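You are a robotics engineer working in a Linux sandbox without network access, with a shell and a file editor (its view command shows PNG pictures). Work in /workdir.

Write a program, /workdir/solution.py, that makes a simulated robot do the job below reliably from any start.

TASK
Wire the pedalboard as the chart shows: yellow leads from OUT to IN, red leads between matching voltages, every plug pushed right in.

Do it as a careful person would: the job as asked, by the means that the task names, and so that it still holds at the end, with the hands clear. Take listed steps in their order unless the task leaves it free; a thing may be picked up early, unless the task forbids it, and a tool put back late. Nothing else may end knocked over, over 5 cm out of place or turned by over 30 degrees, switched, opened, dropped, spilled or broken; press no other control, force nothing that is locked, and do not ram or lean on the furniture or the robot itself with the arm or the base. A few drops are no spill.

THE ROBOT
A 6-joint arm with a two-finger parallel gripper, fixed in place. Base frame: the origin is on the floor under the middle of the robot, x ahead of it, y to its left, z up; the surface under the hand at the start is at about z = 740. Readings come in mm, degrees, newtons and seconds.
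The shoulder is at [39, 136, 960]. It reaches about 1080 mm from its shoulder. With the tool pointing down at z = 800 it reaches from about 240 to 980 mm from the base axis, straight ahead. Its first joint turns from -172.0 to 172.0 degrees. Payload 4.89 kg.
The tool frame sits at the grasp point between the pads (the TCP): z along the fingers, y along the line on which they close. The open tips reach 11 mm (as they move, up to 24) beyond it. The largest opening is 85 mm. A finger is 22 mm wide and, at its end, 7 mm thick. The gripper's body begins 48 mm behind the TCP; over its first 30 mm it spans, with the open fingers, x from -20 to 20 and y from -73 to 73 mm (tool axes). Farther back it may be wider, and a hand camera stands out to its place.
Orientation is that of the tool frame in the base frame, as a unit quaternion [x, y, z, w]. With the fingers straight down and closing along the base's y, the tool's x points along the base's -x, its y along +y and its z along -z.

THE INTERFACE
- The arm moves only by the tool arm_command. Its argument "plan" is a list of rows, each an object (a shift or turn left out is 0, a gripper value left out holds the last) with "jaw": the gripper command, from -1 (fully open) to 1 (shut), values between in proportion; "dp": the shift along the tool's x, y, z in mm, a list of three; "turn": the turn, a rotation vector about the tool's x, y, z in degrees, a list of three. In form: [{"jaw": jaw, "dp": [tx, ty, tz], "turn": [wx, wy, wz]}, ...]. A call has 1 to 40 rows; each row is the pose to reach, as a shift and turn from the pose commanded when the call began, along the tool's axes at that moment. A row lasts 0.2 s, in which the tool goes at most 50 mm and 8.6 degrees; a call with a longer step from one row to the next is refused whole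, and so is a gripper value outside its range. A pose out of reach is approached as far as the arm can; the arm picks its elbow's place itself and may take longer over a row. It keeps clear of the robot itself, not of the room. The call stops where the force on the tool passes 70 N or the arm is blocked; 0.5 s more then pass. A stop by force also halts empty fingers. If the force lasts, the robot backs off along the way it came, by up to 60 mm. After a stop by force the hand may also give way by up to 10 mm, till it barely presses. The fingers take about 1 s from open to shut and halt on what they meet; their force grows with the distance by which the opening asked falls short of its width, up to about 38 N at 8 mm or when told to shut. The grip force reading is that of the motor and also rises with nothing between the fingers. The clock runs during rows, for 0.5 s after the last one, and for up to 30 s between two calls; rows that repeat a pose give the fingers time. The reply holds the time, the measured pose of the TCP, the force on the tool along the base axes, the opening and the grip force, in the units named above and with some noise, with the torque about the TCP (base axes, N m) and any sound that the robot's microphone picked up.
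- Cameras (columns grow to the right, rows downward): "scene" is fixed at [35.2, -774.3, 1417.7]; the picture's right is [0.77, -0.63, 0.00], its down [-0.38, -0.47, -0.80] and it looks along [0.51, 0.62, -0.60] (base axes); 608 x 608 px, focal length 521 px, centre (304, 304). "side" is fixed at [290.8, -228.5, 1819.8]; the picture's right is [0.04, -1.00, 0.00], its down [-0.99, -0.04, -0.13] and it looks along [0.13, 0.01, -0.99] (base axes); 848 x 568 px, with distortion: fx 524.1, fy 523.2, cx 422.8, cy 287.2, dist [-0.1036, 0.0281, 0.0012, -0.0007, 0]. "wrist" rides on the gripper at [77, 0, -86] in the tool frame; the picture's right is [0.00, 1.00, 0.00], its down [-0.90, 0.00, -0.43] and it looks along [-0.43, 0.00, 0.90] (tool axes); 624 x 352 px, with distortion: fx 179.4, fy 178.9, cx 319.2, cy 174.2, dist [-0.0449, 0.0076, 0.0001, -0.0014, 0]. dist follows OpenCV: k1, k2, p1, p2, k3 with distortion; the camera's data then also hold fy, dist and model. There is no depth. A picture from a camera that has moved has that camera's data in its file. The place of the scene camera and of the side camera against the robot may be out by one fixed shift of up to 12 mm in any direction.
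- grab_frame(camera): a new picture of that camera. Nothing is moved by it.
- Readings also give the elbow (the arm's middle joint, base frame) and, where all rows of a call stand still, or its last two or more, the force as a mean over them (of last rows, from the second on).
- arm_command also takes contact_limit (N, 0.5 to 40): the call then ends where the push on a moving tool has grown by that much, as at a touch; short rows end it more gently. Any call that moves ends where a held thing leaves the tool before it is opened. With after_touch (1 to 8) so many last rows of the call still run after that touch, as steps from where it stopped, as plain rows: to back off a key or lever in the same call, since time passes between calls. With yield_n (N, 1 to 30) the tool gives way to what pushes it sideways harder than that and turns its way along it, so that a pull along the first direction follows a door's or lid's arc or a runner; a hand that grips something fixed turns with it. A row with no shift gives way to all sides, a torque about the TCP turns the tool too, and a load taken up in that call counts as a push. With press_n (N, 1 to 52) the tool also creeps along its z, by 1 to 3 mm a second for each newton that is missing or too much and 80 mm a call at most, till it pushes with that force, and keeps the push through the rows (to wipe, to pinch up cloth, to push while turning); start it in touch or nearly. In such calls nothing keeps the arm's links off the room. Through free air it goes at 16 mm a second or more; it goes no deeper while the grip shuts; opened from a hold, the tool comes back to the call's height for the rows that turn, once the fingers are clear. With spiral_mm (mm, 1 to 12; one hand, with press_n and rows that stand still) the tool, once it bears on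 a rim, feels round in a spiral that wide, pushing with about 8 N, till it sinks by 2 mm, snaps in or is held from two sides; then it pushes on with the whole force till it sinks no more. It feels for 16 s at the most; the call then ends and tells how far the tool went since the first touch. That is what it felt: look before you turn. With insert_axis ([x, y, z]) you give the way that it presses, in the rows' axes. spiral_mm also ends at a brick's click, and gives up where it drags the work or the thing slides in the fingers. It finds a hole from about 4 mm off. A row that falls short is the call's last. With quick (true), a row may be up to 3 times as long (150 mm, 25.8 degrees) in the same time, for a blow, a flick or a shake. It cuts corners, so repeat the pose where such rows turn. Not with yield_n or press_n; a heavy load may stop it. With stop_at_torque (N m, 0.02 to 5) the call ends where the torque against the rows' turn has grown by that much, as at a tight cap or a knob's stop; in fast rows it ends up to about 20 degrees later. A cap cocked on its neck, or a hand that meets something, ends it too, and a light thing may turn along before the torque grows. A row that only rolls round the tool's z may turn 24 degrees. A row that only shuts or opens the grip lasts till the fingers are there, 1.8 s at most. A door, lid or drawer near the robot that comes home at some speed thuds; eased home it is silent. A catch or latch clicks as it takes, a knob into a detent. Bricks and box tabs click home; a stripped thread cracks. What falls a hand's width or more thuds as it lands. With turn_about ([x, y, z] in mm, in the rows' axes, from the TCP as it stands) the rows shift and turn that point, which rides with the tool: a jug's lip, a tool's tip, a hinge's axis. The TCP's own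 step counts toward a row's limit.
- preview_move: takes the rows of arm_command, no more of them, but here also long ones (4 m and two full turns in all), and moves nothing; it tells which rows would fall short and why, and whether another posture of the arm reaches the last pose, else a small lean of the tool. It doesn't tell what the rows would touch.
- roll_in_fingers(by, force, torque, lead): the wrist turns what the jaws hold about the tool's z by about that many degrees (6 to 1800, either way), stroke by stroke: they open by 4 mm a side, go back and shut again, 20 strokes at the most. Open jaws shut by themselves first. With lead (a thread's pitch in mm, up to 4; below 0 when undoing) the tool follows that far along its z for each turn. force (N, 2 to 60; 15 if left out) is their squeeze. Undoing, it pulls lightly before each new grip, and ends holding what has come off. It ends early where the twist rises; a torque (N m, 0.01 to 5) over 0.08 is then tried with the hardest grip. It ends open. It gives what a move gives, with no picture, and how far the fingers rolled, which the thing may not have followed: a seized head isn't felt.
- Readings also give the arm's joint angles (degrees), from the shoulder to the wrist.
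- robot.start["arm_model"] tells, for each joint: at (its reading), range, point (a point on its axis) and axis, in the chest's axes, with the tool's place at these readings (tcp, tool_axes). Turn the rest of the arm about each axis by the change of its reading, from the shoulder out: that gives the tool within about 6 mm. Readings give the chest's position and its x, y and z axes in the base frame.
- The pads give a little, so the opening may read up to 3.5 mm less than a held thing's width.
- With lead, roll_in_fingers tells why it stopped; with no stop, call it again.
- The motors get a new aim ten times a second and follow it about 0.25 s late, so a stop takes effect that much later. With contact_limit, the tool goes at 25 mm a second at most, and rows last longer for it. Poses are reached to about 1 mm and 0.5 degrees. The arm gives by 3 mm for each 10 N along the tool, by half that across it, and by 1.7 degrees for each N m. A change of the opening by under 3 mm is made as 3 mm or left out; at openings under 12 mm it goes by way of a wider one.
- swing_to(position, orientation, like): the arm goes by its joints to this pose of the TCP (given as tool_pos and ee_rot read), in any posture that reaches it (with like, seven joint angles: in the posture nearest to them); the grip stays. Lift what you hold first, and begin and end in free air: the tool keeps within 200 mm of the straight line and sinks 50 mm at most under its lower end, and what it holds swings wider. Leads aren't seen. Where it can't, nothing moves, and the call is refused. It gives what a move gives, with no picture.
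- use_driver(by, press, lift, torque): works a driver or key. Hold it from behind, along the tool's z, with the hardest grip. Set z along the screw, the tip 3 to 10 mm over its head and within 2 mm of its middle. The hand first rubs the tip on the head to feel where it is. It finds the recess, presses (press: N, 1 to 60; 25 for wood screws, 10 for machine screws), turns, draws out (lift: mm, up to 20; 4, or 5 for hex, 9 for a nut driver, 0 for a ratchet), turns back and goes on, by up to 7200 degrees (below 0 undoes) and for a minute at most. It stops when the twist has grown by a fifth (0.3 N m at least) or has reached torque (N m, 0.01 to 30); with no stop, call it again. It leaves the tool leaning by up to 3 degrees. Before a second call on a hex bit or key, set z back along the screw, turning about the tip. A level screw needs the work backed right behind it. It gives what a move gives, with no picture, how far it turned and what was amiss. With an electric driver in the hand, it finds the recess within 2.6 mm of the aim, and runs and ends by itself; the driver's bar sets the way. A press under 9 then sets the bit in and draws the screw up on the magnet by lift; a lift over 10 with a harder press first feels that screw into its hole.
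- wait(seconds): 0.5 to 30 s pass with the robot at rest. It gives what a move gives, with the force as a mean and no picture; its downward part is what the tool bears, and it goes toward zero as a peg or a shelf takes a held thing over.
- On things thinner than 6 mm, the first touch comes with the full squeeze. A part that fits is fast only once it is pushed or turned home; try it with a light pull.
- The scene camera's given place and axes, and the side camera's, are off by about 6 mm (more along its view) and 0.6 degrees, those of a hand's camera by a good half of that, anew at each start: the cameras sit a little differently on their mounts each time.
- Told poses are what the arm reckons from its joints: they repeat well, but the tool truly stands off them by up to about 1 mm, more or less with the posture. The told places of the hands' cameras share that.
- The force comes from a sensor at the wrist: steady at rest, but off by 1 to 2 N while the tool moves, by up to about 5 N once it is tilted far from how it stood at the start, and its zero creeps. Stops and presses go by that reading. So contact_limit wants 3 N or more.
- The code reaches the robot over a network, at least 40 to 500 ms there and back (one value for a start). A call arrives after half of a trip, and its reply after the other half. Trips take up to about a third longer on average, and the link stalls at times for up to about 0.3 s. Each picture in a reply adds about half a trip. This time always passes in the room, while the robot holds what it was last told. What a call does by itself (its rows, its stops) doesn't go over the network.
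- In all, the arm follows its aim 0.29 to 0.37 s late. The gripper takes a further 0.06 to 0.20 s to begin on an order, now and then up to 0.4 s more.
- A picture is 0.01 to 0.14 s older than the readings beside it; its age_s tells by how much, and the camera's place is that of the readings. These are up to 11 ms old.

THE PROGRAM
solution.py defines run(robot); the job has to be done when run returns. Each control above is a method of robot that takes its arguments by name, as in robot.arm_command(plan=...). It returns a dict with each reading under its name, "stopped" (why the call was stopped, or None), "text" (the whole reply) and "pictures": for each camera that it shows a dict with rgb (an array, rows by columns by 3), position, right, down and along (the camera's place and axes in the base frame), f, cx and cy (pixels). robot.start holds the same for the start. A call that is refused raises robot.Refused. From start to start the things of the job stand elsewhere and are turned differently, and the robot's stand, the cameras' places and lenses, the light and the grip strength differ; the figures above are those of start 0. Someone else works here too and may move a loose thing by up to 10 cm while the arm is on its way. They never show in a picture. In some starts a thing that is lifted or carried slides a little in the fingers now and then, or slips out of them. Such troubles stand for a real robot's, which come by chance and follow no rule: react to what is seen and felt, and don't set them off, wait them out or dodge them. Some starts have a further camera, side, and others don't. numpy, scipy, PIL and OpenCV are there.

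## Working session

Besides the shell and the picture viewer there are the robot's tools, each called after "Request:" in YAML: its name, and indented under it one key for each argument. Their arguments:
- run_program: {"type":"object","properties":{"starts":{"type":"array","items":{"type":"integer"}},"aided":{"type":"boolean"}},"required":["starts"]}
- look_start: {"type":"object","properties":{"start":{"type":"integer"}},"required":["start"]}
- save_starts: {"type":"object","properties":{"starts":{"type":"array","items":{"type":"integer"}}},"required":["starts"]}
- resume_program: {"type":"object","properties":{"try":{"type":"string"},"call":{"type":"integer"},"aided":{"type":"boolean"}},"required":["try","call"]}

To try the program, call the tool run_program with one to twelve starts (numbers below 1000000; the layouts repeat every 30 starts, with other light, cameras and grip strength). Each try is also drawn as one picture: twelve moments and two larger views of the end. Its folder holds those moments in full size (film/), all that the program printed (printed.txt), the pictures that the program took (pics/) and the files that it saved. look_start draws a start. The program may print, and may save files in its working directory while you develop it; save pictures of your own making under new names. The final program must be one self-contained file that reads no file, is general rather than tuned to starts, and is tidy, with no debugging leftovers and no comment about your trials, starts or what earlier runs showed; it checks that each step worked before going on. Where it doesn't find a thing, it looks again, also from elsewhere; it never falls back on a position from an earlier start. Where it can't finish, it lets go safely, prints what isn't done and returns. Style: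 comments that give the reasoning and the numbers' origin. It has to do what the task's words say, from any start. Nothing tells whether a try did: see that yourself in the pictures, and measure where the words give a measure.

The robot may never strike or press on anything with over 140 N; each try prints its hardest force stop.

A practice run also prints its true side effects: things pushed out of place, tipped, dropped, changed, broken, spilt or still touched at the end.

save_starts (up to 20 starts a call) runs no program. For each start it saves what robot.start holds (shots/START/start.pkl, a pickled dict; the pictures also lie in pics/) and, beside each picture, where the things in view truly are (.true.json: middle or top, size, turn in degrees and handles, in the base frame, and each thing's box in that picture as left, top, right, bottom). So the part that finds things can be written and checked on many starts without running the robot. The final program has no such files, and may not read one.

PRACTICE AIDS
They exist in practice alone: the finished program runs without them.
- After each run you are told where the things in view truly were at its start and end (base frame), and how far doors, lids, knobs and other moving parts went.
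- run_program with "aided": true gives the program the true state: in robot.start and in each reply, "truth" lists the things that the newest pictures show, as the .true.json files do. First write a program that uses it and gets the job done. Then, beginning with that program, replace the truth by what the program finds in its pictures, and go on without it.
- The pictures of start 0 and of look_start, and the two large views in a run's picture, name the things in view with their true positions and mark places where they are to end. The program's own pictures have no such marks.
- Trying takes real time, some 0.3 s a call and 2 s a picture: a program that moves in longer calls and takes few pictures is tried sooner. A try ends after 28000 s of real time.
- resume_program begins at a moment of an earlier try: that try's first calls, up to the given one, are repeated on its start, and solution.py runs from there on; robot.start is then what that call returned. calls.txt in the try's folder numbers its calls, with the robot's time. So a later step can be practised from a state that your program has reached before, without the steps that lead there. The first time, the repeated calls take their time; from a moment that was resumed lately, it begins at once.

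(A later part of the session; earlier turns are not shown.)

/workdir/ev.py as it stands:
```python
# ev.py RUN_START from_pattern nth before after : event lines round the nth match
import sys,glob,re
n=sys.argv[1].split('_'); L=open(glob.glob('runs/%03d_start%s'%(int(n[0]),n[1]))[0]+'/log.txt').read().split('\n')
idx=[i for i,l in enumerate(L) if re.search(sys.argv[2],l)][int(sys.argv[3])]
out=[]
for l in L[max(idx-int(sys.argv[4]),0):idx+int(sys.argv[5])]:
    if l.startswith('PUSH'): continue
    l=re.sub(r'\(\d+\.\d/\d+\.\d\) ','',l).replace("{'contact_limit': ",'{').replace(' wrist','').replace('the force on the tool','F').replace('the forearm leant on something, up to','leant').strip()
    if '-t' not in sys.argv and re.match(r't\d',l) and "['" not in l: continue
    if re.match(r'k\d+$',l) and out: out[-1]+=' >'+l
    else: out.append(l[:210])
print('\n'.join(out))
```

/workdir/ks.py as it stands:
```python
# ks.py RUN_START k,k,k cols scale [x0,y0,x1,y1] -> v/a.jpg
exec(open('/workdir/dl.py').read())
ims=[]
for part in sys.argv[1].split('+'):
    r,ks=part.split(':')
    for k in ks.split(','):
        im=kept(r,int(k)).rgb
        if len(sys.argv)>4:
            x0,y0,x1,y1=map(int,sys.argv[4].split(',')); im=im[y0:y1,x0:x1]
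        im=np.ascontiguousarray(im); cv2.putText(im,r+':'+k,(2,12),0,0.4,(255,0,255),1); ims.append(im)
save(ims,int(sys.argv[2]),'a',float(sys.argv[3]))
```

View /workdir/v/a.jpg

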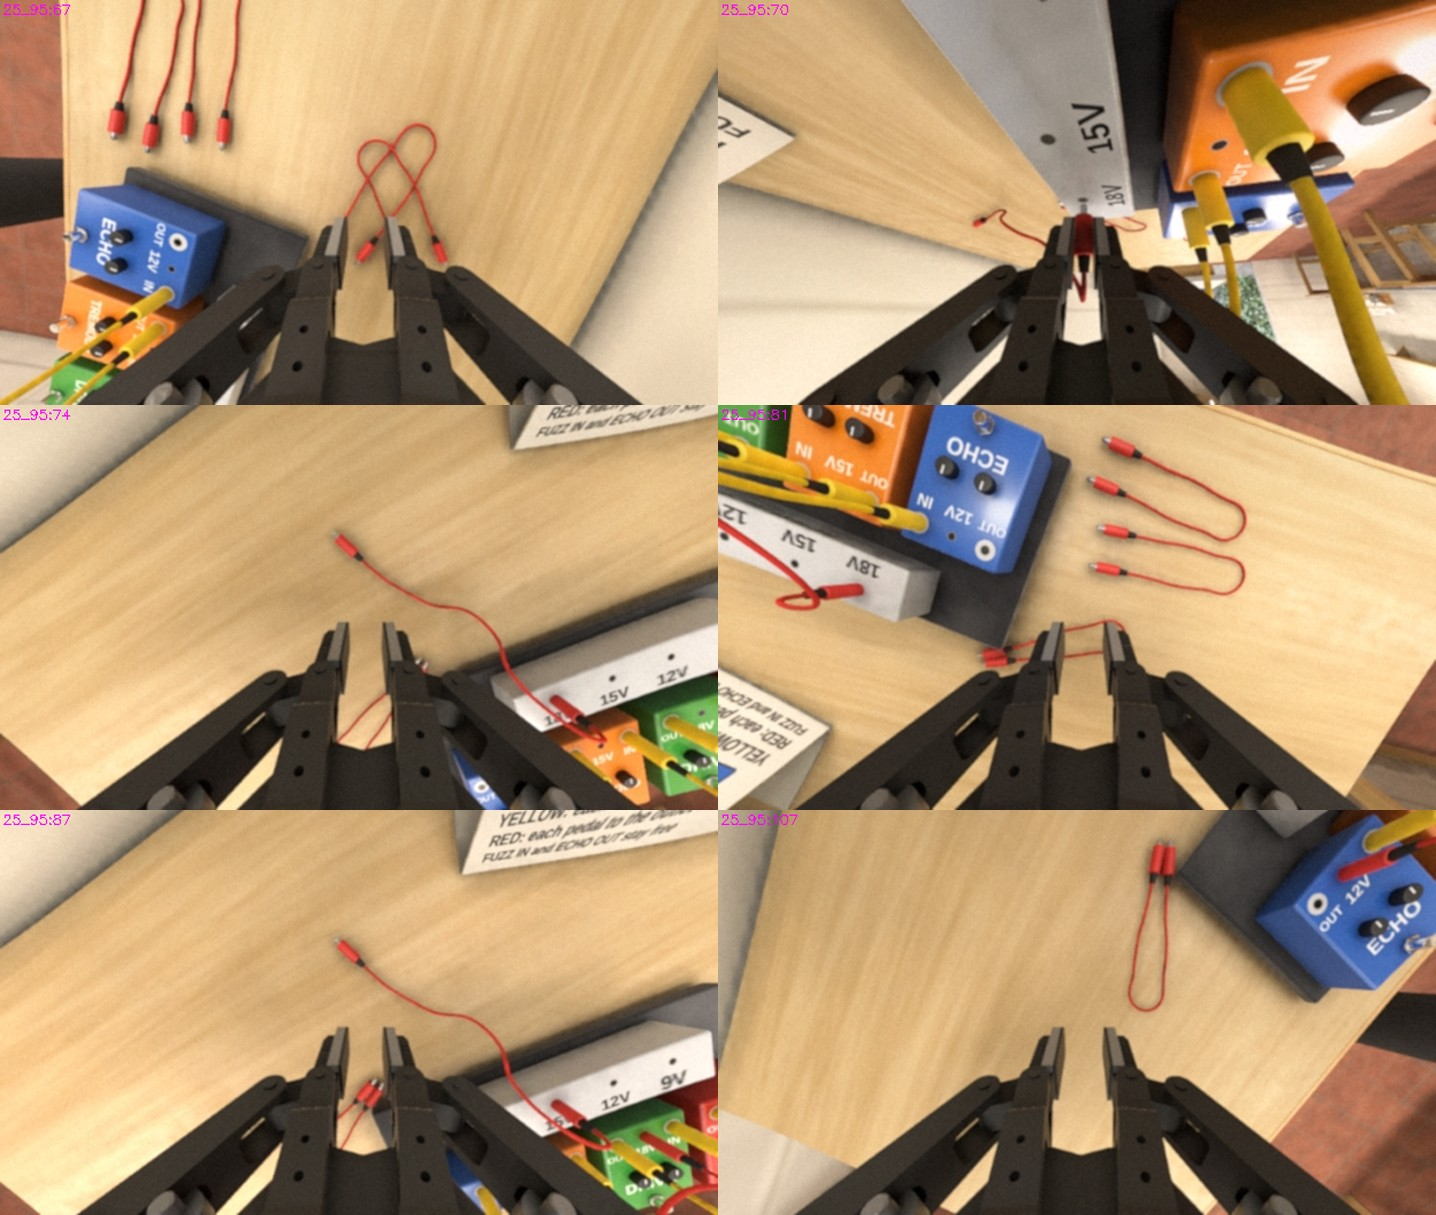

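```bash
cd /workdir; python3 ev.py 25_60 'SETBACK.*18V' 0 32 2 | cut -c1-260; echo =====; python3 ev.py 25_104 'SETBACK.*9V' 0 34 62 | cut -c1-220
```

```text
k094
FIT 3 (-219 181 -60.2 az282 el-0 q1.04)
GRASP 10.1 [281.  54.  -0.] 36.0 True
LAY (-311 -16 -59.5 az113 el0 q1.00) >k095
HOLD -1.125
PROBE 0 0 1.9 [-0.2  0.1 -3.5] [-1.  -0.4  6.9]
t465 3r  p [597.4, -95.8, 834.5] F [-0.7, 0.9, 14.5] w 11.9 e4.9/0.45 ['heard: snap'] >k096
STANDING 18V 0 -0.125 -0.2 0.98 >k097
SCAN red -311 -16 ['(-262 -89 -59.5 az287 el0 q1.05)', '(-274 -50 -59.5 az287 el0 q1.05)', '(-314 -153 -59.5 az294 el0 q1.04)', '(-309 78 -59.5 az264 el0 q1.03)', '(-319 37 -59.5 az276 el0 q0.74)', '(-330 -113  >k098
FIT 2 (-337 45 -59.8 az102 el4 q0.70)
SETBACK ('18V', 'DRIVE DC') no room to take the plug >k099
=====
k086
HOLD -0.375
PROBE 0 0 2.1 [-0.5  0.1 -4.2] [-1.2  0.9  5.4]
t720 3r  p [838.5, -210.2, 835.5] F [-2.2, -1.3, 6.7] w 12.0 e2.9/0.32 ['heard: snap'] >k087
STANDING 12V 0 0.125 -1.5 0.86 >k088
SCAN red -300 -147 ['(-321 -109 -59.5 az275 el0 q0.72)', '(-320 -122 -59.5 az250 el0 q0.64)'] >k089
SCAN red -340 -40 ['(-320 -109 -59.5 az277 el0 q0.65)', '(-319 -121 -59.5 az243 el0 q0.63)', '(-355 -110 -59.5 az79 el0 q0.50)'] >k090
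FIT 2 (-321 -108 -60.0 az274 el4 q0.69) >k091
FIT 3 (-321 -109 -59.8 az273 el6 q0.71)
GRASP 10.1 [266.  60.  -0.] 36.0 True
SETBACK ('9V', 'FUZZ DC') something is in the way >k092
RESYNC [0.  0.2 0. ] >k093 >k094
BOARD AT [ 0.1 -0.4  0. ] -0.29 4 [3.9 0.4 0. ] >k095
SCAN red -321 -109 ['(-321 -108 -59.5 az276 el0 q0.69)', '(-321 -121 -59.5 az250 el0 q0.66)'] >k096
LOST (-321 -121 -59.5 az250 el0 q0.66) (-320 -120 -60.7 az242 el1 q0.51)
SETBACK ('9V', 'FUZZ DC') the plug is not where it was >k097 >k098 >k099
BOARD AT [ 0.4 -0.1  0. ] -0.28 5 [ 3.6 -1.3  0. ] >k100
SCAN red -321 -114 ['(-320 -121 -59.5 az252 el0 q0.72)', '(-321 -108 -59.5 az276 el0 q0.70)'] >k101
LOST (-320 -121 -59.5 az252 el0 q0.72) (-320 -118 -60.5 az232 el-2 q0.29)
SETBACK ('9V', 'FUZZ DC') the plug is not where it was >k102 >k103 >k104
BOARD AT [ 0.4 -0.2  0. ] -0.37 5 [ 3.6 -1.1  0. ] >k105
SCAN red -320 -117 ['(-320 -110 -59.5 az275 el0 q0.73)', '(-320 -124 -59.5 az252 el0 q0.73)'] >k106
LOST (-320 -124 -59.5 az252 el0 q0.73) (-320 -120 -60.2 az229 el-3 q0.22)
SETBACK ('9V', 'FUZZ DC') the plug is not where it was >k107 >k108 >k109
BOARD AT [-0.2 -0.5  0. ] 0.09 6 [ 4.2 -2.2  0. ] >k110
SCAN red -320 -117 ['(-320 -110 -59.5 az275 el0 q0.72)', '(-320 -124 -59.5 az251 el0 q0.68)'] >k111
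LOST (-320 -124 -59.5 az251 el0 q0.68) (-320 -121 -60.6 az232 el-3 q0.28)
SETBACK ('9V', 'FUZZ DC') the plug is not where it was >k112 >k113 >k114
BOARD AT [-0.1 -0.2  0. ] 0.12 6 [ 4.1 -2.5  0. ]
```

```bash
cd /workdir; sed -n 1,215p src/20_plugs.py
```

```text
# ---------------------------------------------------------------------------------------------
# Finding plugs.
# ---------------------------------------------------------------------------------------------
@dataclass(eq=False)
class Plug:
    """middle is the middle of the barrel, axis points to the pin."""
    kind: Kind
    middle: np.ndarray
    axis: np.ndarray
    quality: float = 1.0

    @property
    def face(self):
        return self.middle + self.kind.barrel / 2 * self.axis

    @property
    def tip(self):
        return self.face + self.kind.pin * self.axis

    @property
    def tail(self):
        return self.middle - (self.kind.barrel / 2 + self.kind.boot) * self.axis

    def moved(self, by):
        return Plug(self.kind, self.middle + by, self.axis, self.quality)

    def to_base(self, pose):
        return Plug(self.kind, pose[0] + pose[1] @ self.middle, pose[1] @ self.axis, self.quality)

    def to_tool(self, pose):
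        return Plug(self.kind, (self.middle - pose[0]) @ pose[1], self.axis @ pose[1], self.quality)


def apart(plug, other):
    """Whether these are two plugs, and not two sightings of one."""
    return np.linalg.norm(plug.middle - other.middle) > 10


def white_balance(views, board):
    """Gains that take a camera's colour cast off, judged by the bare table round the board."""
    spots = board.to_base(grid(np.arange(-380, 381, 20), np.arange(-130, 180, 20), [-BOARD_HEIGHT]))
    spots = spots[box_distance(board.to_local(spots), (0, 0, -BOARD_HEIGHT), (240, 130, 1)) > 0]
    colours = []
    for view in views:
        pixels = view.project(spots)
        colours.append(sample(view.rgb, pixels[view.shows(pixels)]))
    colours = np.concatenate(colours) + 1.0
    wood = np.median(colours / colours[:, 1:2], 0)
    return (np.array(RGB['wood']) / RGB['wood'][1] / wood).astype(np.float32)


def ramp(values, low, high):
    return np.clip((values - low) / (high - low), 0, 1)


def colour_map(view, kind):
    """For each pixel: how much it has the lead's colour, and how much the boot's (both 0 to 1).

    Ratios are used, so that shade doesn't matter. Each ramp runs from what the table or the
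    orange pedal give to what the lead gives.
    """
    if kind not in view.cache:
        r, g, b = np.moveaxis(view.rgb * view.gains, -1, 0)
        bright = np.maximum(np.maximum(r, g), b)
        scale = bright + 12
        if kind is YELLOW:
            colour = ramp((np.minimum(r, g) - b) / scale, 0.30, 0.54) * ramp(g / (r + 1), 0.62, 0.72)
        else:
            colour = ramp((r - np.maximum(g, b)) / scale, 0.22, 0.55) * ramp((g - b) / scale, 0.32, 0.22)
        around = cv2.GaussianBlur(cv2.dilate(bright, np.ones((9, 9))), (0, 0), 3)
        dark = ramp(bright / (around + 1), 0.7, 0.35) * (1 - colour)
        view.cache[kind] = np.stack([colour, dark], -1).astype(np.float32)
    return view.cache[kind]


def plug_quality(views, kind, middles, directions):
    """How much like a plug the pictures look at these poses: about 1 for a real one.

    The barrel has to be coloured and the strips beside it and past its ends not, and the boot
    and the cord's start have to be where they belong.
    """
    half, r = kind.barrel / 2, kind.radius
    barrel = grid(np.linspace(-half + 3, half - 3, 5), (-0.55 * r, 0, 0.55 * r))
    sides = grid(np.linspace(-half + 2, half - 2, 4), (-r - 2.5, r + 2.5))
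    ends = grid((-half - 5, half + 5), (-0.7 * r, 0, 0.7 * r))
    boot = grid((-half - 5, -half - 7.5), (0,))
    cord = grid((-half - kind.boot - 3, -half - kind.boot - 6), (0,))
    spots = np.concatenate([barrel, sides, ends, boot, cord])
    splits = np.cumsum([len(barrel), len(sides), len(ends), len(boot)])
    total, count, worst = 0.0, 0, 9.0
    for view in views:
        across = unit(np.cross(directions, middles - view.position))
        pixels = view.project(middles[..., None, :] + spots[:, :1] * directions[..., None, :]
                              + spots[:, 1:] * across[..., None, :])
        inner, beside, past, black, thin = (part.mean(-2) for part in
                                            np.split(sample(colour_map(view, kind), pixels), splits, -2))
        score = (0.7 * (inner[..., 0] - beside[..., 0] - 0.7 * past[..., 0])
                 + inner[..., 0] * (0.2 * black[..., 1] + 0.15 * thin[..., 0]))
        shown = view.shows(pixels[..., :len(barrel), :]).all(-1)
        total, count = total + score * shown, count + shown
        worst = np.minimum(worst, np.where(shown, score, 9.0))
    return np.where(count >= min(len(views), 2), 0.7 * total / np.maximum(count, 1) + 0.3 * worst, 0.0)


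def pixel_rays(view, pixels):
    """Unit rays through pixels, in the base frame."""
    matrix = np.array([[view.focal[0], 0, view.centre[0]], [0, view.focal[1], view.centre[1]], [0, 0, 1]])
    flat = cv2.undistortPoints(pixels.reshape(-1, 1, 2).astype(float), matrix, np.asarray(view.dist))[:, 0]
    return unit(np.column_stack([flat, np.ones(len(flat))])) @ view.rot.T


def outline_misfit(plug, view, rays, seen):
    """The barrel and the boot, drawn with soft edges along these rays, less what is seen there."""
    kind, offset = plug.kind, plug.middle - view.position
    cosine = rays @ plug.axis
    sine = np.sqrt(np.maximum(1 - cosine ** 2, 0.02))
    aside = np.abs(np.cross(rays, plug.axis) @ offset) / sine       # from the axis to each ray
    along = (cosine * (rays @ offset) - offset @ plug.axis) / sine ** 2
    soft = 2.5 * np.linalg.norm(offset) / view.focal[0]             # edges are 2.5 pixels wide

    def cylinder(middle, half, radius):
        bulge = np.sqrt(np.maximum(radius ** 2 - aside ** 2, 0)) * np.abs(cosine)
        past_end = (np.abs(along - middle) - half) * sine - bulge
        return ramp(radius - aside, -soft / 2, soft / 2) * ramp(-past_end, -soft / 2, soft / 2)

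    barrel = cylinder(0.0, kind.barrel / 2, kind.radius)
    boot = cylinder(-(kind.barrel + kind.boot) / 2, kind.boot / 2, 0.55 * kind.radius) * (1 - barrel)
    return np.concatenate([barrel - seen[:, 0], 0.4 * (boot - seen[:, 1])])


def fit_plug(views, plug, moves, turns, stiffness=0.02):
    """Fits a plug to its outline, moving it only along the moves and turning it toward the turns."""
    kind, data = plug.kind, []
    for view in views:
        ends = view.project(np.array([plug.face, plug.tail]))
        reach = (kind.radius + 5) * view.focal[0] / np.linalg.norm(plug.middle - view.position) * 1.3
        low, high = (ends.min(0) - reach).astype(int), (ends.max(0) + reach).astype(int)
        if view.shows(view.project(plug.middle)) and (high - low).max() < 250:
            pixels = np.stack(np.meshgrid(*map(np.arange, low, high)), -1).reshape(-1, 2).astype(float)
            pixels = pixels[(segment_distance(pixels, *ends) < reach) & view.shows(pixels)]
            data.append((view, pixel_rays(view, pixels), sample(colour_map(view, kind), pixels)))
    if not data:
        return Plug(kind, plug.middle, plug.axis, 0.0)

    def posed(values):      # a turn is counted as mm at 20 mm from the middle
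        return Plug(kind, plug.middle + values[:len(moves)] @ moves,
                    unit(plug.axis + values[len(moves):] @ turns / 20.0))

    def misfit(values):
        return np.concatenate([outline_misfit(posed(values), *d) for d in data] + [stiffness * values])

    fitted = posed(least_squares(lambda x: misfit(x - 10), np.full(len(moves) + len(turns), 10.0),
                                 diff_step=0.01, xtol=1e-3, ftol=1e-4, max_nfev=20).x - 10)
    fitted.quality = float(plug_quality(views, kind, fitted.middle, fitted.axis))
    return fitted


def fit_free(views, plug):
    across = axes(plug.axis, np.array([0.6, 0.48, 0.64])).T[:2]
    return fit_plug(views, plug, np.eye(3), across)


def fit_lying(views, plug):
    return fit_plug(views, plug, np.eye(3)[:2], unit(np.cross(plug.axis, UP))[None])


def barrel_outline(view, plug):
    """Pixels on a barrel's outline, as seen from its cord's side, and the way outward at each."""
    half, radius = plug.kind.barrel / 2, plug.kind.radius
    frame = axes(plug.axis, view.position - plug.middle)
    sides = grid((-87, 87), np.linspace(4 - half, half - 4, 8))       # angle round it, place along it
    rims = np.concatenate([grid((-45, -30, -15, 15, 30, 45), (half,)), grid((115, 125, 235, 245), (-half,))])

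    def pixels_of(spots):
        return view.project(plug.middle + (radius * heading(spots[:, 0]) + spots[:, 1:] * UP) @ frame.T)

    pixels = pixels_of(np.concatenate([sides, rims]))
    normals = unit((pixels_of(np.concatenate([sides + (0, 0.1), rims + (1, 0)])) - pixels)[:, ::-1] * (1, -1))
    return pixels, normals * np.sign(np.sum(normals * (pixels - view.project(plug.middle)), 1))[:, None]


def fit_hanging(view, plug):
    """A hanging plug from one view. Its size tells its distance, so its edges are measured finely:
    each from how the colour passes from inside to outside, which blur doesn't shift."""
    across = axes(plug.axis, view.position - plug.middle).T[:2]
    toward = unit((view.position - plug.middle) * (1, 1, 0))
    steps, values = np.linspace(-3, 3, 25), np.zeros(5)

    def posed(values):
        return Plug(plug.kind, plug.middle + values[:3], unit(plug.axis + values[3:] @ across / 20), plug.quality)

    for _ in range(4):
        pixels, normals = barrel_outline(view, posed(values))
        profile = sample(view.rgb, pixels[:, None] + steps[:, None] * normals[:, None])
        outside = profile[:, -4:].mean(1)
        contrast = profile[:, :4].mean(1) - outside
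        inside = np.sum((profile.mean(1) - outside) * contrast, 1) / (np.sum(contrast ** 2, 1) + 1)
        edges = pixels + normals * ((inside - 0.5) * 6.25 + 0.18)[:, None]      # 0.18: its dim border
        weights = np.minimum(np.linalg.norm(contrast, axis=1) / 100, 1) * view.shows(pixels)

        def misfit(values):     # it hardly leans toward the camera or away from it
            errors = np.sum((barrel_outline(view, posed(values))[0] - edges) * normals, 1)
            return np.append(weights * errors, 10 * posed(values).axis @ toward)

        values = least_squares(misfit, values, loss='soft_l1', f_scale=0.3).x
    return posed(values)


def blob_response(views, kind, points):
    """How much there is a blob of the colour, as thick as a barrel, at each point in all views."""
    response, count = np.full(len(points), 9.0), 0
    for view in views:
        pixels = view.project(points)
        shown = view.shows(pixels)
        if shown.any():
```

```bash
cd /workdir; sed -n 215,330p src/20_plugs.py; python3 ks.py 25_60:97,98+25_104:88,91,92,96 2 1.2 && echo ok
```

```text
        if shown.any():
            size = kind.radius * view.focal[0] / np.median(np.linalg.norm(points[shown] - view.position, axis=1))
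            colour = colour_map(view, kind)[..., 0]
            blobs = cv2.GaussianBlur(colour, (0, 0), 0.8 * size) - cv2.GaussianBlur(colour, (0, 0), 3 * size)
            response = np.where(shown, np.minimum(response, sample(blobs, pixels)), response)
            count = count + shown
    return np.where(count >= min(len(views), 2), response, 0.0)


def find_plugs(views, kind, points, lying, most=12):
    """The plugs whose barrels are near any of the points, the clearest first.

    If they are taken to be lying on the table, one view will do; otherwise it takes two.
    """
    if lying:
        directions, nudges = heading(np.arange(0.0, 360.0, 10.0)), grid(*[(-4, -2, 0, 2, 4)] * 2, (0,))
    else:
        index = np.arange(240) + 0.5        # evenly over the sphere, on a golden-angle spiral
        height = 1 - index / 120
        directions = heading(137.508 * index) * np.sqrt(1 - height ** 2)[:, None] + height[:, None] * UP
        nudges = np.concatenate([np.zeros((1, 3)), 3.5 * np.eye(3), -3.5 * np.eye(3)])
    response = blob_response(views, kind, points)
    points, response = points[response > 0.2], response[response > 0.2]
    plugs = []
    for _ in range(3 * most):
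        if not len(points) or len(plugs) >= most:
            break
        peak = points[np.argmax(response)]
        middles, tried = np.broadcast_arrays((peak + nudges)[:, None], directions[None])
        scores = plug_quality(views, kind, middles, tried)
        best = np.unravel_index(np.argmax(scores), scores.shape)
        spent = np.linalg.norm(points - peak, axis=1) < 11
        if scores[best] > 0.35:
            plug = (fit_lying if lying else fit_free)(views, Plug(kind, middles[best], tried[best]))
            if plug.quality > 0.5 and all(apart(plug, other) for other in plugs):
                plugs.append(plug)
                spent |= segment_distance(points, plug.face, plug.tail) < kind.radius + 3
        points, response = points[~spent], response[~spent]
    return sorted(plugs, key=lambda p: -p.quality)


def axial_offset(view, plug, reach=14.0):
    """How much farther along its axis a plug is than was thought; None if it isn't there.

    The step from the barrel to the black boot shows on their centre line against any background.
    """
    kind, half = plug.kind, plug.kind.barrel / 2
    sight = view.position - (plug.middle - half * plug.axis)
    frame = axes(plug.axis, sight)
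    rim = kind.radius if sight @ plug.axis > 0 else 0.65 * kind.radius    # from behind: the boot's
    step, boot, barrel = 0.25, 20, 32           # 5 mm of the boot and 8 mm of the barrel are compared
    offsets = np.arange(-reach - boot * step, reach + barrel * step, step)
    local = grid((rim,), (-1.2, 0, 1.2), offsets - half).reshape(3, -1, 3)
    pixels = view.project(plug.middle + local @ frame.T)
    r, g, b = (sample(view.rgb, pixels) * view.gains).mean(0).T
    strength = np.minimum(r, g) - b if kind is YELLOW else r - np.maximum(g, b)
    colour = sample(colour_map(view, kind), pixels)[..., 0].mean(0)
    bright = np.maximum(r, g)
    best = None
    for i in range(boot, len(offsets) - barrel):
        behind, ahead = slice(i - boot, i - 4), slice(i + 4, i + barrel)
        if (colour[ahead].mean() > 0.6 and strength[behind].mean() < 0.45 * strength[ahead].mean()
                and bright[behind].mean() < 0.6 * bright[ahead].mean() and view.shows(pixels[1, i])):
            rise = strength[i:i + 6].mean() - strength[i - 6:i].mean()
            if best is None or rise > best[0]:
                best = rise, offsets[i] - step / 2


def tip_shift(view, plug):
    """How far a patch plug's tip is nearer the camera than was thought, by where its pin seems to end.

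    The pin is a mirror, so it is told only by being unlike the strips on its two sides.
    """
    frame = axes(plug.axis, view.position - plug.tip)
    across, offsets = np.array([-5.5, -2, -1, 0, 1, 2, 5.5]), np.arange(-16, 14.1, 0.25)
    strips = sample(view.rgb, view.project(plug.tip + grid((0,), across, offsets).reshape(7, -1, 3) @ frame.T))
    behind = strips[0] + (across[1:-1, None, None] + 5.5) / 11 * (strips[-1] - strips[0])
    unlike = np.linalg.norm(strips[1:-1] - behind, axis=-1).mean(0)
    end = max(range(20, len(offsets) - 16), key=lambda i: unlike[i - 20:i].mean() - unlike[i:i + 16].mean())
    out, _, along = (view.position - plug.tip) @ frame
    return offsets[end] * out / -along - 3.2        # 3.2: the pin's radius


def clutter(views, points):
    """For each point: how much of a lead, of either colour, the views show there (0 to 1)."""
    most = np.zeros(points.shape[:-1])
    for view in views:
        pixels = view.project(points)
        for kind in (YELLOW, RED):
            most = np.maximum(most, sample(colour_map(view, kind), pixels)[..., 0] * view.shows(pixels))
    return most


def bare(views, points):
    """For each point: 1 if the last view that shows it has bare table there, 0 if not, else 0.5."""
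    result = np.full(points.shape[:-1], 0.5)
    for view in views:
        pixels = view.project(points)
        unlike = np.abs(tints(sample(view.rgb, pixels) * view.gains) - tints(RGB['wood']))[..., :2].max(-1)
        result = np.where(view.shows(pixels), ramp(unlike, 0.07, 0.04), result)
    return result


def box_points(low, high, step):
    ranges = [np.arange(a, b + 0.1, step) for a, b in zip(low, high)]
    return np.stack(np.meshgrid(*ranges, indexing='ij'), -1).reshape(-1, 3)


(1266, 1498, 3)
ok
```

View /workdir/v/a.jpg

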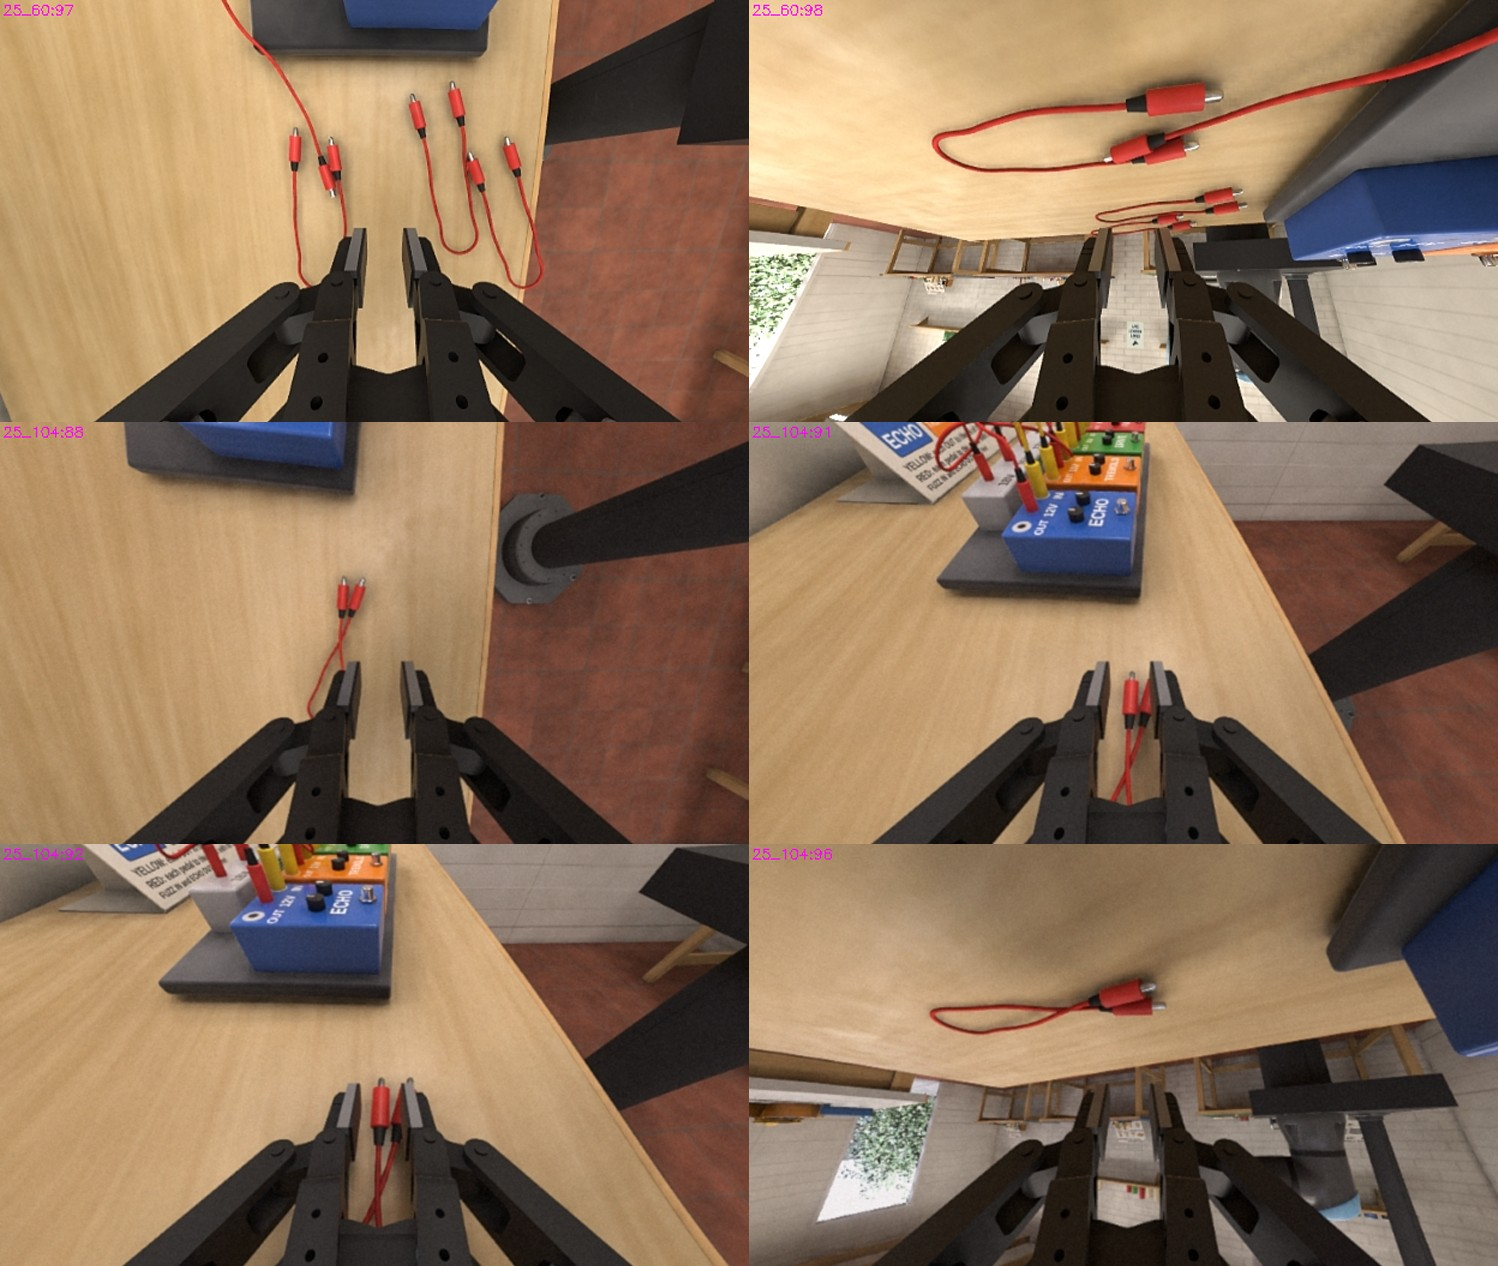

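```bash
cd /workdir; for d in runs/022_* runs/025_*; do awk -v d=$d '/^GRASP/{ if ($2<4.5 && $0 ~ /True/) {print d, NR, $0; n=7} else n=0; next} n>0{n--; if ($0 ~ /contact_limit|SETBACK|HOLD/) print "      " substr($0,1,170)}' $d/log.txt; done | sed 's/runs.//; s/([0-9.]*\/[0-9.]*) //' | head -50; python3 ev.py 25_104 'SETBACK.*9V' 5 0 150 | grep -vE "^BOARD AT|^INSPECT|^STANDING" | cut -c1-200 | head -30
```

```text
022_start67 115 GRASP 0.5 [67. 49.  0.] 48.0 True err [ 0.2 -0.7 -0.2] at [296. -94. -56.] tilt 97
         t121 4r {'contact_limit': 8.0} p [513.4, -484.9, 766.8] F [0.5, -0.3, 2.0] w 25.9 e0.8/0.16 
      HOLD 0.875 true: out -0.2 up -1.5 tilt 0
025_start104 433 GRASP -1.1 [270.  42.  -0.] 48.0 True 
         t437 5r {'contact_limit': 8.0} p [932.2, 89.0, 767.0] F [1.3, 0.0, 0.6] w 24.0 e0.9/0.32 
025_start104 604 GRASP 4.1 [67. 48.  0.] 42.0 True 
         t674 5r {'contact_limit': 8.0} p [915.5, 182.7, 766.0] F [-1.1, -2.6, -1.3] w 23.6 e0.7/0.11 ['the forearm leant on something, up to 5 N']
         t678 4r {'contact_limit': 7.0} p [906.3, 171.1, 825.5] F [-0.9, -2.5, -1.8] w 12.0 e0.2/0.27 ['the forearm leant on something, up to 5 N']
         t691 16r {'contact_limit': 7.0} p [785.0, 5.9, 1060.7] F [0.2, -0.1, -0.1] w 12.0 e0.5/0.28 
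         t696 21r {'contact_limit': 7.0} p [784.8, 6.2, 1061.2] F [0.7, -0.3, 0.0] w 12.0 e0.6/0.08 
         t698 5r {'contact_limit': 7.0} p [784.7, 6.0, 1060.9] F [0.6, -0.2, 0.0] w 12.0 e0.4/0.26 
025_start104 721 GRASP -8.4 [265.  60.  -0.] 36.0 True 
         t849 5r {'contact_limit': 8.0} p [706.1, 196.8, 769.3] F [2.8, -1.1, 0.9] w 23.6 e0.0/0.00 ["stopped in row 5: the force on the tool changed by as much as wa
      SETBACK ('9V', 'FUZZ DC') something is in the way
025_start104 953 GRASP 2.6 [246.  32.  -0.] 58.0 True 
         t1078 5r {'contact_limit': 8.0} p [758.1, -478.9, 767.7] F [1.7, 0.3, 0.9] w 23.6 e0.7/0.48 
         t1082 4r {'contact_limit': 7.0} p [762.6, -464.9, 827.7] F [1.5, -0.2, -0.1] w 12.0 e0.7/0.13 
         t1096 17r {'contact_limit': 7.0} p [831.3, -250.4, 1061.5] F [0.3, -0.3, -0.2] w 12.0 e0.7/0.30 
         t1098 6r {'contact_limit': 7.0} p [831.0, -250.9, 1060.7] F [0.4, -0.3, -0.2] w 12.0 e0.7/0.29 
         t1102 5r {'contact_limit': 7.0} p [845.9, -292.8, 981.5] F [-0.4, -1.0, -0.3] w 12.0 e1.3/0.20 
025_start41 403 GRASP 1.5 [81. 48.  0.] 42.0 True 
         t439 5r {'contact_limit': 8.0} p [811.0, 235.9, 764.6] F [-0.7, 0.8, 0.0] w 24.4 e0.4/0.09 
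         t444 4r {'contact_limit': 7.0} p [808.2, 221.0, 824.4] F [-0.9, 1.0, -0.6] w 11.5 e0.6/0.12 
         t458 17r {'contact_limit': 7.0} p [771.3, 1.6, 1060.0] F [0.0, 0.0, -0.5] w 11.5 e0.8/0.32 
         t462 15r {'contact_limit': 7.0} p [771.2, 1.1, 1060.4] F [0.3, -0.1, 0.1] w 11.5 e0.7/0.22 
         t467 6r {'contact_limit': 7.0} p [799.4, -68.8, 980.0] F [-0.3, 0.1, -0.3] w 11.5 e0.6/0.06 
025_start41 480 GRASP 4.1 [86. 32.  0.] 58.0 True 
         t568 5r {'contact_limit': 8.0} p [802.4, 180.9, 765.8] F [-0.2, 0.6, 0.2] w 24.4 e0.9/0.23 
         t573 4r {'contact_limit': 7.0} p [800.9, 166.6, 825.9] F [-0.7, 0.9, -0.5] w 12.0 e0.6/0.23 
         t587 17r {'contact_limit': 7.0} p [777.1, -58.7, 1059.8] F [-0.5, 0.4, -0.8] w 12.0 e1.3/0.23 
         t590 11r {'contact_limit': 7.0} p [777.8, -58.5, 1059.6] F [0.3, 0.4, 0.2] w 12.0 e0.8/0.26 
         t594 5r {'contact_limit': 7.0} p [796.4, -42.3, 979.9] F [-0.3, -0.5, -0.2] w 12.0 e0.3/0.25 
025_start41 701 GRASP 2.0 [69. 32.  0.] 58.0 True 
         t954 5r {'contact_limit': 8.0} p [875.0, 33.5, 766.1] F [-0.3, 0.6, -0.3] w 25.5 e0.6/0.13 
         t960 4r {'contact_limit': 7.0} p [869.6, 19.8, 826.3] F [-0.7, 0.7, -0.9] w 12.0 e0.3/0.13 
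         t973 16r {'contact_limit': 7.0} p [790.9, -177.5, 1060.3] F [-0.2, 0.6, -1.3] w 12.0 e0.8/0.33 
         t978 18r {'contact_limit': 7.0} p [791.2, -177.8, 1059.9] F [0.2, -0.1, 0.0] w 12.0 e0.4/0.30 
         t982 5r {'contact_limit': 7.0} p [815.4, -214.0, 980.1] F [-0.8, 0.1, -0.9] w 12.0 e0.4/0.23 
025_start56 530 GRASP 3.1 [86. 32.  0.] 58.0 True 
         t638 4r {'contact_limit': 8.0} p [809.7, 229.8, 766.1] F [0.0, 2.2, 0.3] w 23.6 e0.2/0.03 
         t643 4r {'contact_limit': 7.0} p [808.6, 215.5, 826.1] F [0.6, 2.0, 0.2] w 12.0 e0.5/0.16 
         t657 17r {'contact_limit': 7.0} p [790.8, -13.2, 1059.9] F [-0.7, 0.5, -0.2] w 12.0 e0.4/0.33 
         t660 11r {'contact_limit': 7.0} p [790.7, -13.4, 1059.8] F [-0.7, -0.6, -0.4] w 12.0 e0.2/0.20 
         t665 5r {'contact_limit': 7.0} p [808.7, 3.5, 979.8] F [-0.6, 2.0, 0.8] w 12.0 e0.1/0.27 
025_start56 767 GRASP 0.5 [67. 32.  0.] 58.0 True 
         t1020 5r {'contact_limit': 8.0} p [916.2, 84.1, 766.2] F [0.1, 3.0, 0.5] w 23.6 e0.7/0.12 
         t1026 4r {'contact_limit': 7.0} p [909.4, 70.1, 825.9] F [-0.4, 2.9, 0.7] w 11.6 e0.9/0.12 
         t1040 17r {'contact_limit': 7.0} p [806.4, -132.4, 1059.2] F [-1.1, 0.6, 0.6] w 12.0 e1.4/0.11 
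         t1045 19r {'contact_limit': 7.0} p [806.8, -131.8, 1060.2] F [-1.3, -0.7, -0.1] w 12.0 e1.1/0.32 
         t1049 5r {'contact_limit': 7.0} p [831.8, -167.8, 979.3] F [-0.5, 2.8, 1.2] w 12.0 e1.2/0.29 
SETBACK ('9V', 'FUZZ DC') something is in the way >k118
RESYNC [0.2 0.  0.4] >k119 >k120
SCAN red -320 -117 ['(-320 -105 -59.5 az274 el0 q1.04)', '(-322 -128 -59.5 az248 el0 q1.01)'] >k128
FIT 2 (-322 -128 -58.9 az248 el-0 q0.77) >k129
FIT 3 (-322 -129 -58.6 az248 el2 q0.85)
GRASP 6.9 [242.  54.  -0.] 36.0 True
LAY (321 13 -59.5 az255 el0 q1.00)
RESYNC [0. 0. 0.] >k130
HOLD 0.375
PROBE 0 0 0.2 [ 1.6 -0.5  0.3] [-1.3  0.1 11.1] >k131
HOLD 0.375
PROBE -2.5 0 0.1 [ 0.8 -2.7 -0.8] [-1.2  0.8  9.6] >k132
HOLD -0.375
PROBE 2.5 0 0.2 [ 1.   2.2 -0.3] [-1.7 -0.9 11. ] >k133
HOLD -0.375
PROBE -5 0 1.0 [ 0.1 -5.4 -2.4] [-0.5  0.9  7.2] >k134
HOLD None >k135
PRESS 7.2
FELT 3.1 >k136
PRESS 6.8
```

```bash
cd /workdir; grep -n "SETBACK\|^INSPECT" runs/025_start56/log.txt | cut -c1-150 | head -30; python3 ev.py 25_56 '^INSPECT' 13 0 45 -t | cut -c1-170
```

```text
804:INSPECT TREMOLO OUT 1.875 1
805:INSPECT ECHO IN 1.625 0
815:INSPECT DRIVE OUT 2.625 1
816:INSPECT TREMOLO IN 1.625 0
817:INSPECT FUZZ OUT 1.875 0
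818:INSPECT DRIVE IN 2.625 0
830:INSPECT 18V 2.125 2
849:INSPECT DRIVE DC 7.875 2
850:INSPECT 15V 0.875 0
851:INSPECT TREMOLO DC 1.125 0
852:INSPECT ECHO DC 0.625 0
869:INSPECT 12V 0.375 2
870:INSPECT 9V 1.375 0
877:INSPECT FUZZ DC 0.625 1
911:SETBACK ('18V', 'DRIVE DC') a move ended early (stopped in row 1: the force on the tool changed by as much as was asked; the commanded pose now li
953:SETBACK ('18V', 'DRIVE DC') a move ended early (stopped in row 1: the force on the tool changed by as much as was asked; the commanded pose now li
1004:SETBACK ('18V', 'DRIVE DC') the free end of the lead in 18V was not found
1052:SETBACK ('18V', 'DRIVE DC') the free end of the lead in 18V was not found
1100:SETBACK ('18V', 'DRIVE DC') the free end of the lead in 18V was not found
1148:SETBACK ('18V', 'DRIVE DC') the free end of the lead in 18V was not found
1165:INSPECT TREMOLO OUT 3.375 1
1166:INSPECT ECHO IN 2.875 0
1167:INSPECT DRIVE OUT 2.875 0
1168:INSPECT TREMOLO IN 2.625 0
1174:INSPECT FUZZ OUT 2.625 1
1175:INSPECT DRIVE IN 2.625 0
1188:INSPECT 18V -0.375 2
1189:INSPECT 15V 0.125 0
1190:INSPECT TREMOLO DC 2.625 0
1205:INSPECT ECHO DC 5.625 2
INSPECT FUZZ DC 0.625 1
t1175 8r {12.0} p [651.7, -196.4, 884.7] F [-0.8, 1.1, 0.9] w 23.6 e0.4/0.15
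t1179 17r  p [681.9, -113.5, 873.2] F [-0.8, 3.2, 1.8] w 23.6 e0.9/0.20 >k123
t1185 20r  p [670.2, -74.1, 946.1] F [-1.3, 0.3, 0.6] w 23.6 e0.4/0.25 >k124
t1187 1r  p [658.3, -66.6, 933.9] F [-0.8, 0.5, 0.8] w 23.6 e0.6/0.16
t1190 3r {12.0} p [620.9, -45.8, 896.8] F [-0.2, 2.1, 1.8] w 23.6 e0.3/0.10
t1192 1r  p [620.9, -45.7, 896.8] F [-0.3, 2.0, 1.7] w 23.6 e0.3/0.10 >k125
BOARD red 53 0 []
t1195 7r  p [601.3, 96.6, 936.9] F [-0.5, 2.0, 1.3] w 23.6 e0.9/0.10
t1198 2r {12.0} p [601.1, 96.1, 896.8] F [-0.3, 2.5, 1.9] w 23.6 e0.4/0.20 >k126
t1201 5r {12.0} p [605.5, 82.5, 905.9] F [-1.2, 0.0, 0.2] w 23.6 e0.9/0.22
t1204 10r  p [616.6, 54.3, 924.2] F [-0.8, 1.8, 1.2] w 23.6 e0.5/0.32
t1206 5r {12.0} p [621.9, 40.6, 932.4] F [-0.8, 3.3, 1.8] w 23.6 e0.5/0.22
t1207 3r  p [624.3, 34.9, 935.9] F [-0.1, 3.3, 1.6] w 23.6 e0.5/0.08 >k127
BOARD red -90 0 ['(-158 8 8.7 az188 el-75 q0.54)']
t1212 9r  p [658.6, 66.0, 982.8] F [-0.5, 1.1, 1.3] w 23.6 e0.4/0.27
t1220 13r {12.0} p [741.1, 140.2, 854.3] F [-0.1, -2.9, -0.2] w 23.6 e0.3/0.26 >k128
FIT 3 (-158 2 12.9 az14 el-81 q0.78)
GRASP 20.1 [ 52. -28.  -5.] 36.0 True
t1223 5r {12.0} p [721.2, 135.8, 869.2] F [-0.7, -1.6, -0.1] w 23.6 e0.3/0.49
t1224 2r  p [710.2, 119.7, 846.5] F [-0.7, -1.6, 0.1] w 23.6 e0.8/0.49
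t1226 5r {8.0} p [703.6, 112.4, 835.6] F [-0.7, -2.2, -0.2] w 23.6 e0.4/0.49
t1228 2r  p [703.1, 112.9, 835.6] F [-2.1, -1.1, 0.0] w 12.0 e0.9/0.46
t1230 4r {7.0} p [702.8, 112.9, 837.6] F [-3.6, -0.2, 5.2] w 12.0 e0.0/0.00 ["stopped in row 1: F changed by as much as was asked; the commanded pose now lies on the row'
t1231 2r  p [702.8, 112.9, 837.6] F [-6.1, 3.0, 3.3] w 12.0 e1.2/0.41
t1233 2r  p [702.9, 112.9, 837.6] F [-1.4, -1.7, 0.1] w 25.6 e1.2/0.46
t1234 1r  p [704.1, 111.9, 856.0] F [-1.2, -1.6, -0.3] w 25.6 e2.3/0.34
t1235 1r  p [709.6, 122.0, 888.7] F [-0.9, -1.6, -0.5] w 25.6 e1.7/0.34
SETBACK ('18V', 'DRIVE DC') a move ended early (stopped in row 1: F changed by as much as was asked; the commanded pose now lies on the row's line, as far along as the to
t1238 3r  p [709.7, 122.0, 888.7] F [-1.2, -1.7, -0.7] w 25.6 e1.7/0.34
RESYNC [ 0.4 -0.5 -1.6]
t1243 3r {12.0} p [709.9, 122.0, 997.8] F [-0.7, -1.2, -0.7] w 25.6 e0.5/0.00
t1247 12r  p [629.2, 114.9, 997.7] F [-1.3, 1.1, 1.0] w 25.6 e0.8/0.15
t1249 2r {12.0} p [629.3, 114.9, 961.3] F [-1.1, 1.9, 0.7] w 25.6 e0.7/0.15 >k130
t1252 1r {12.0} p [629.1, 114.9, 974.3] F [-1.2, 1.6, 0.8] w 25.6 e0.5/0.15
t1255 13r  p [681.8, -257.9, 960.9] F [-1.2, 1.3, 1.0] w 25.6 e0.6/0.14 >k131
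```

```bash
cd /workdir; sed -n 831,896p runs/025_start56/log.txt | grep -v "^   t" | tr '\n' ' ' | cut -c1-900; echo; python3 ks.py 25_56:117,118,123,126 2 1.2 && echo ok
```

```text
   k118 wrist STANDING DRIVE OUT 0 -2.625 2.4 0.39  STANDING TREMOLO IN 0 -2.625 0.5 0.63  STANDING FUZZ OUT 0 -2.375 0.0 0.56  STANDING DRIVE IN 0 -2.125 -0.8 0.49  STANDING DRIVE DC 0 -8.125 -1.2 0.25  STANDING FUZZ DC 0 -0.375 -5.6 -0.19     k119 wrist STANDING TREMOLO OUT 0 -1.375 -2.0 0.77  STANDING DRIVE OUT 0 -1.375 -0.5 0.75  STANDING TREMOLO IN 0 -1.375 -0.5 0.83  STANDING FUZZ OUT 0 -1.625 -1.4 0.84  STANDING DRIVE IN 0 -1.375 -0.4 0.78  STANDING TREMOLO DC 0 -1.375 -0.0 0.67  INSPECT DRIVE DC 7.875 2 INSPECT 15V 0.875 0 INSPECT TREMOLO DC 1.125 0 INSPECT ECHO DC 0.625 0    k120 wrist STANDING 15V 0 0.875 0.0 0.63  STANDING 9V 0 -1.375 -0.6 0.56     k121 wrist STANDING TREMOLO OUT 0 -0.625 2.4 0.5  STANDING ECHO IN 0 -0.625 5.0 0.15  STANDING TREMOLO IN 0 -0.875 4.3 0.04  STANDING 18V 0 -2.125 0.4 0.26  STANDING 15V 0 -0.125 -0.6 0.65  STANDING TREMOLO DC 0 0.375 0.3 0.12  STAN

(844, 1498, 3)
ok
```

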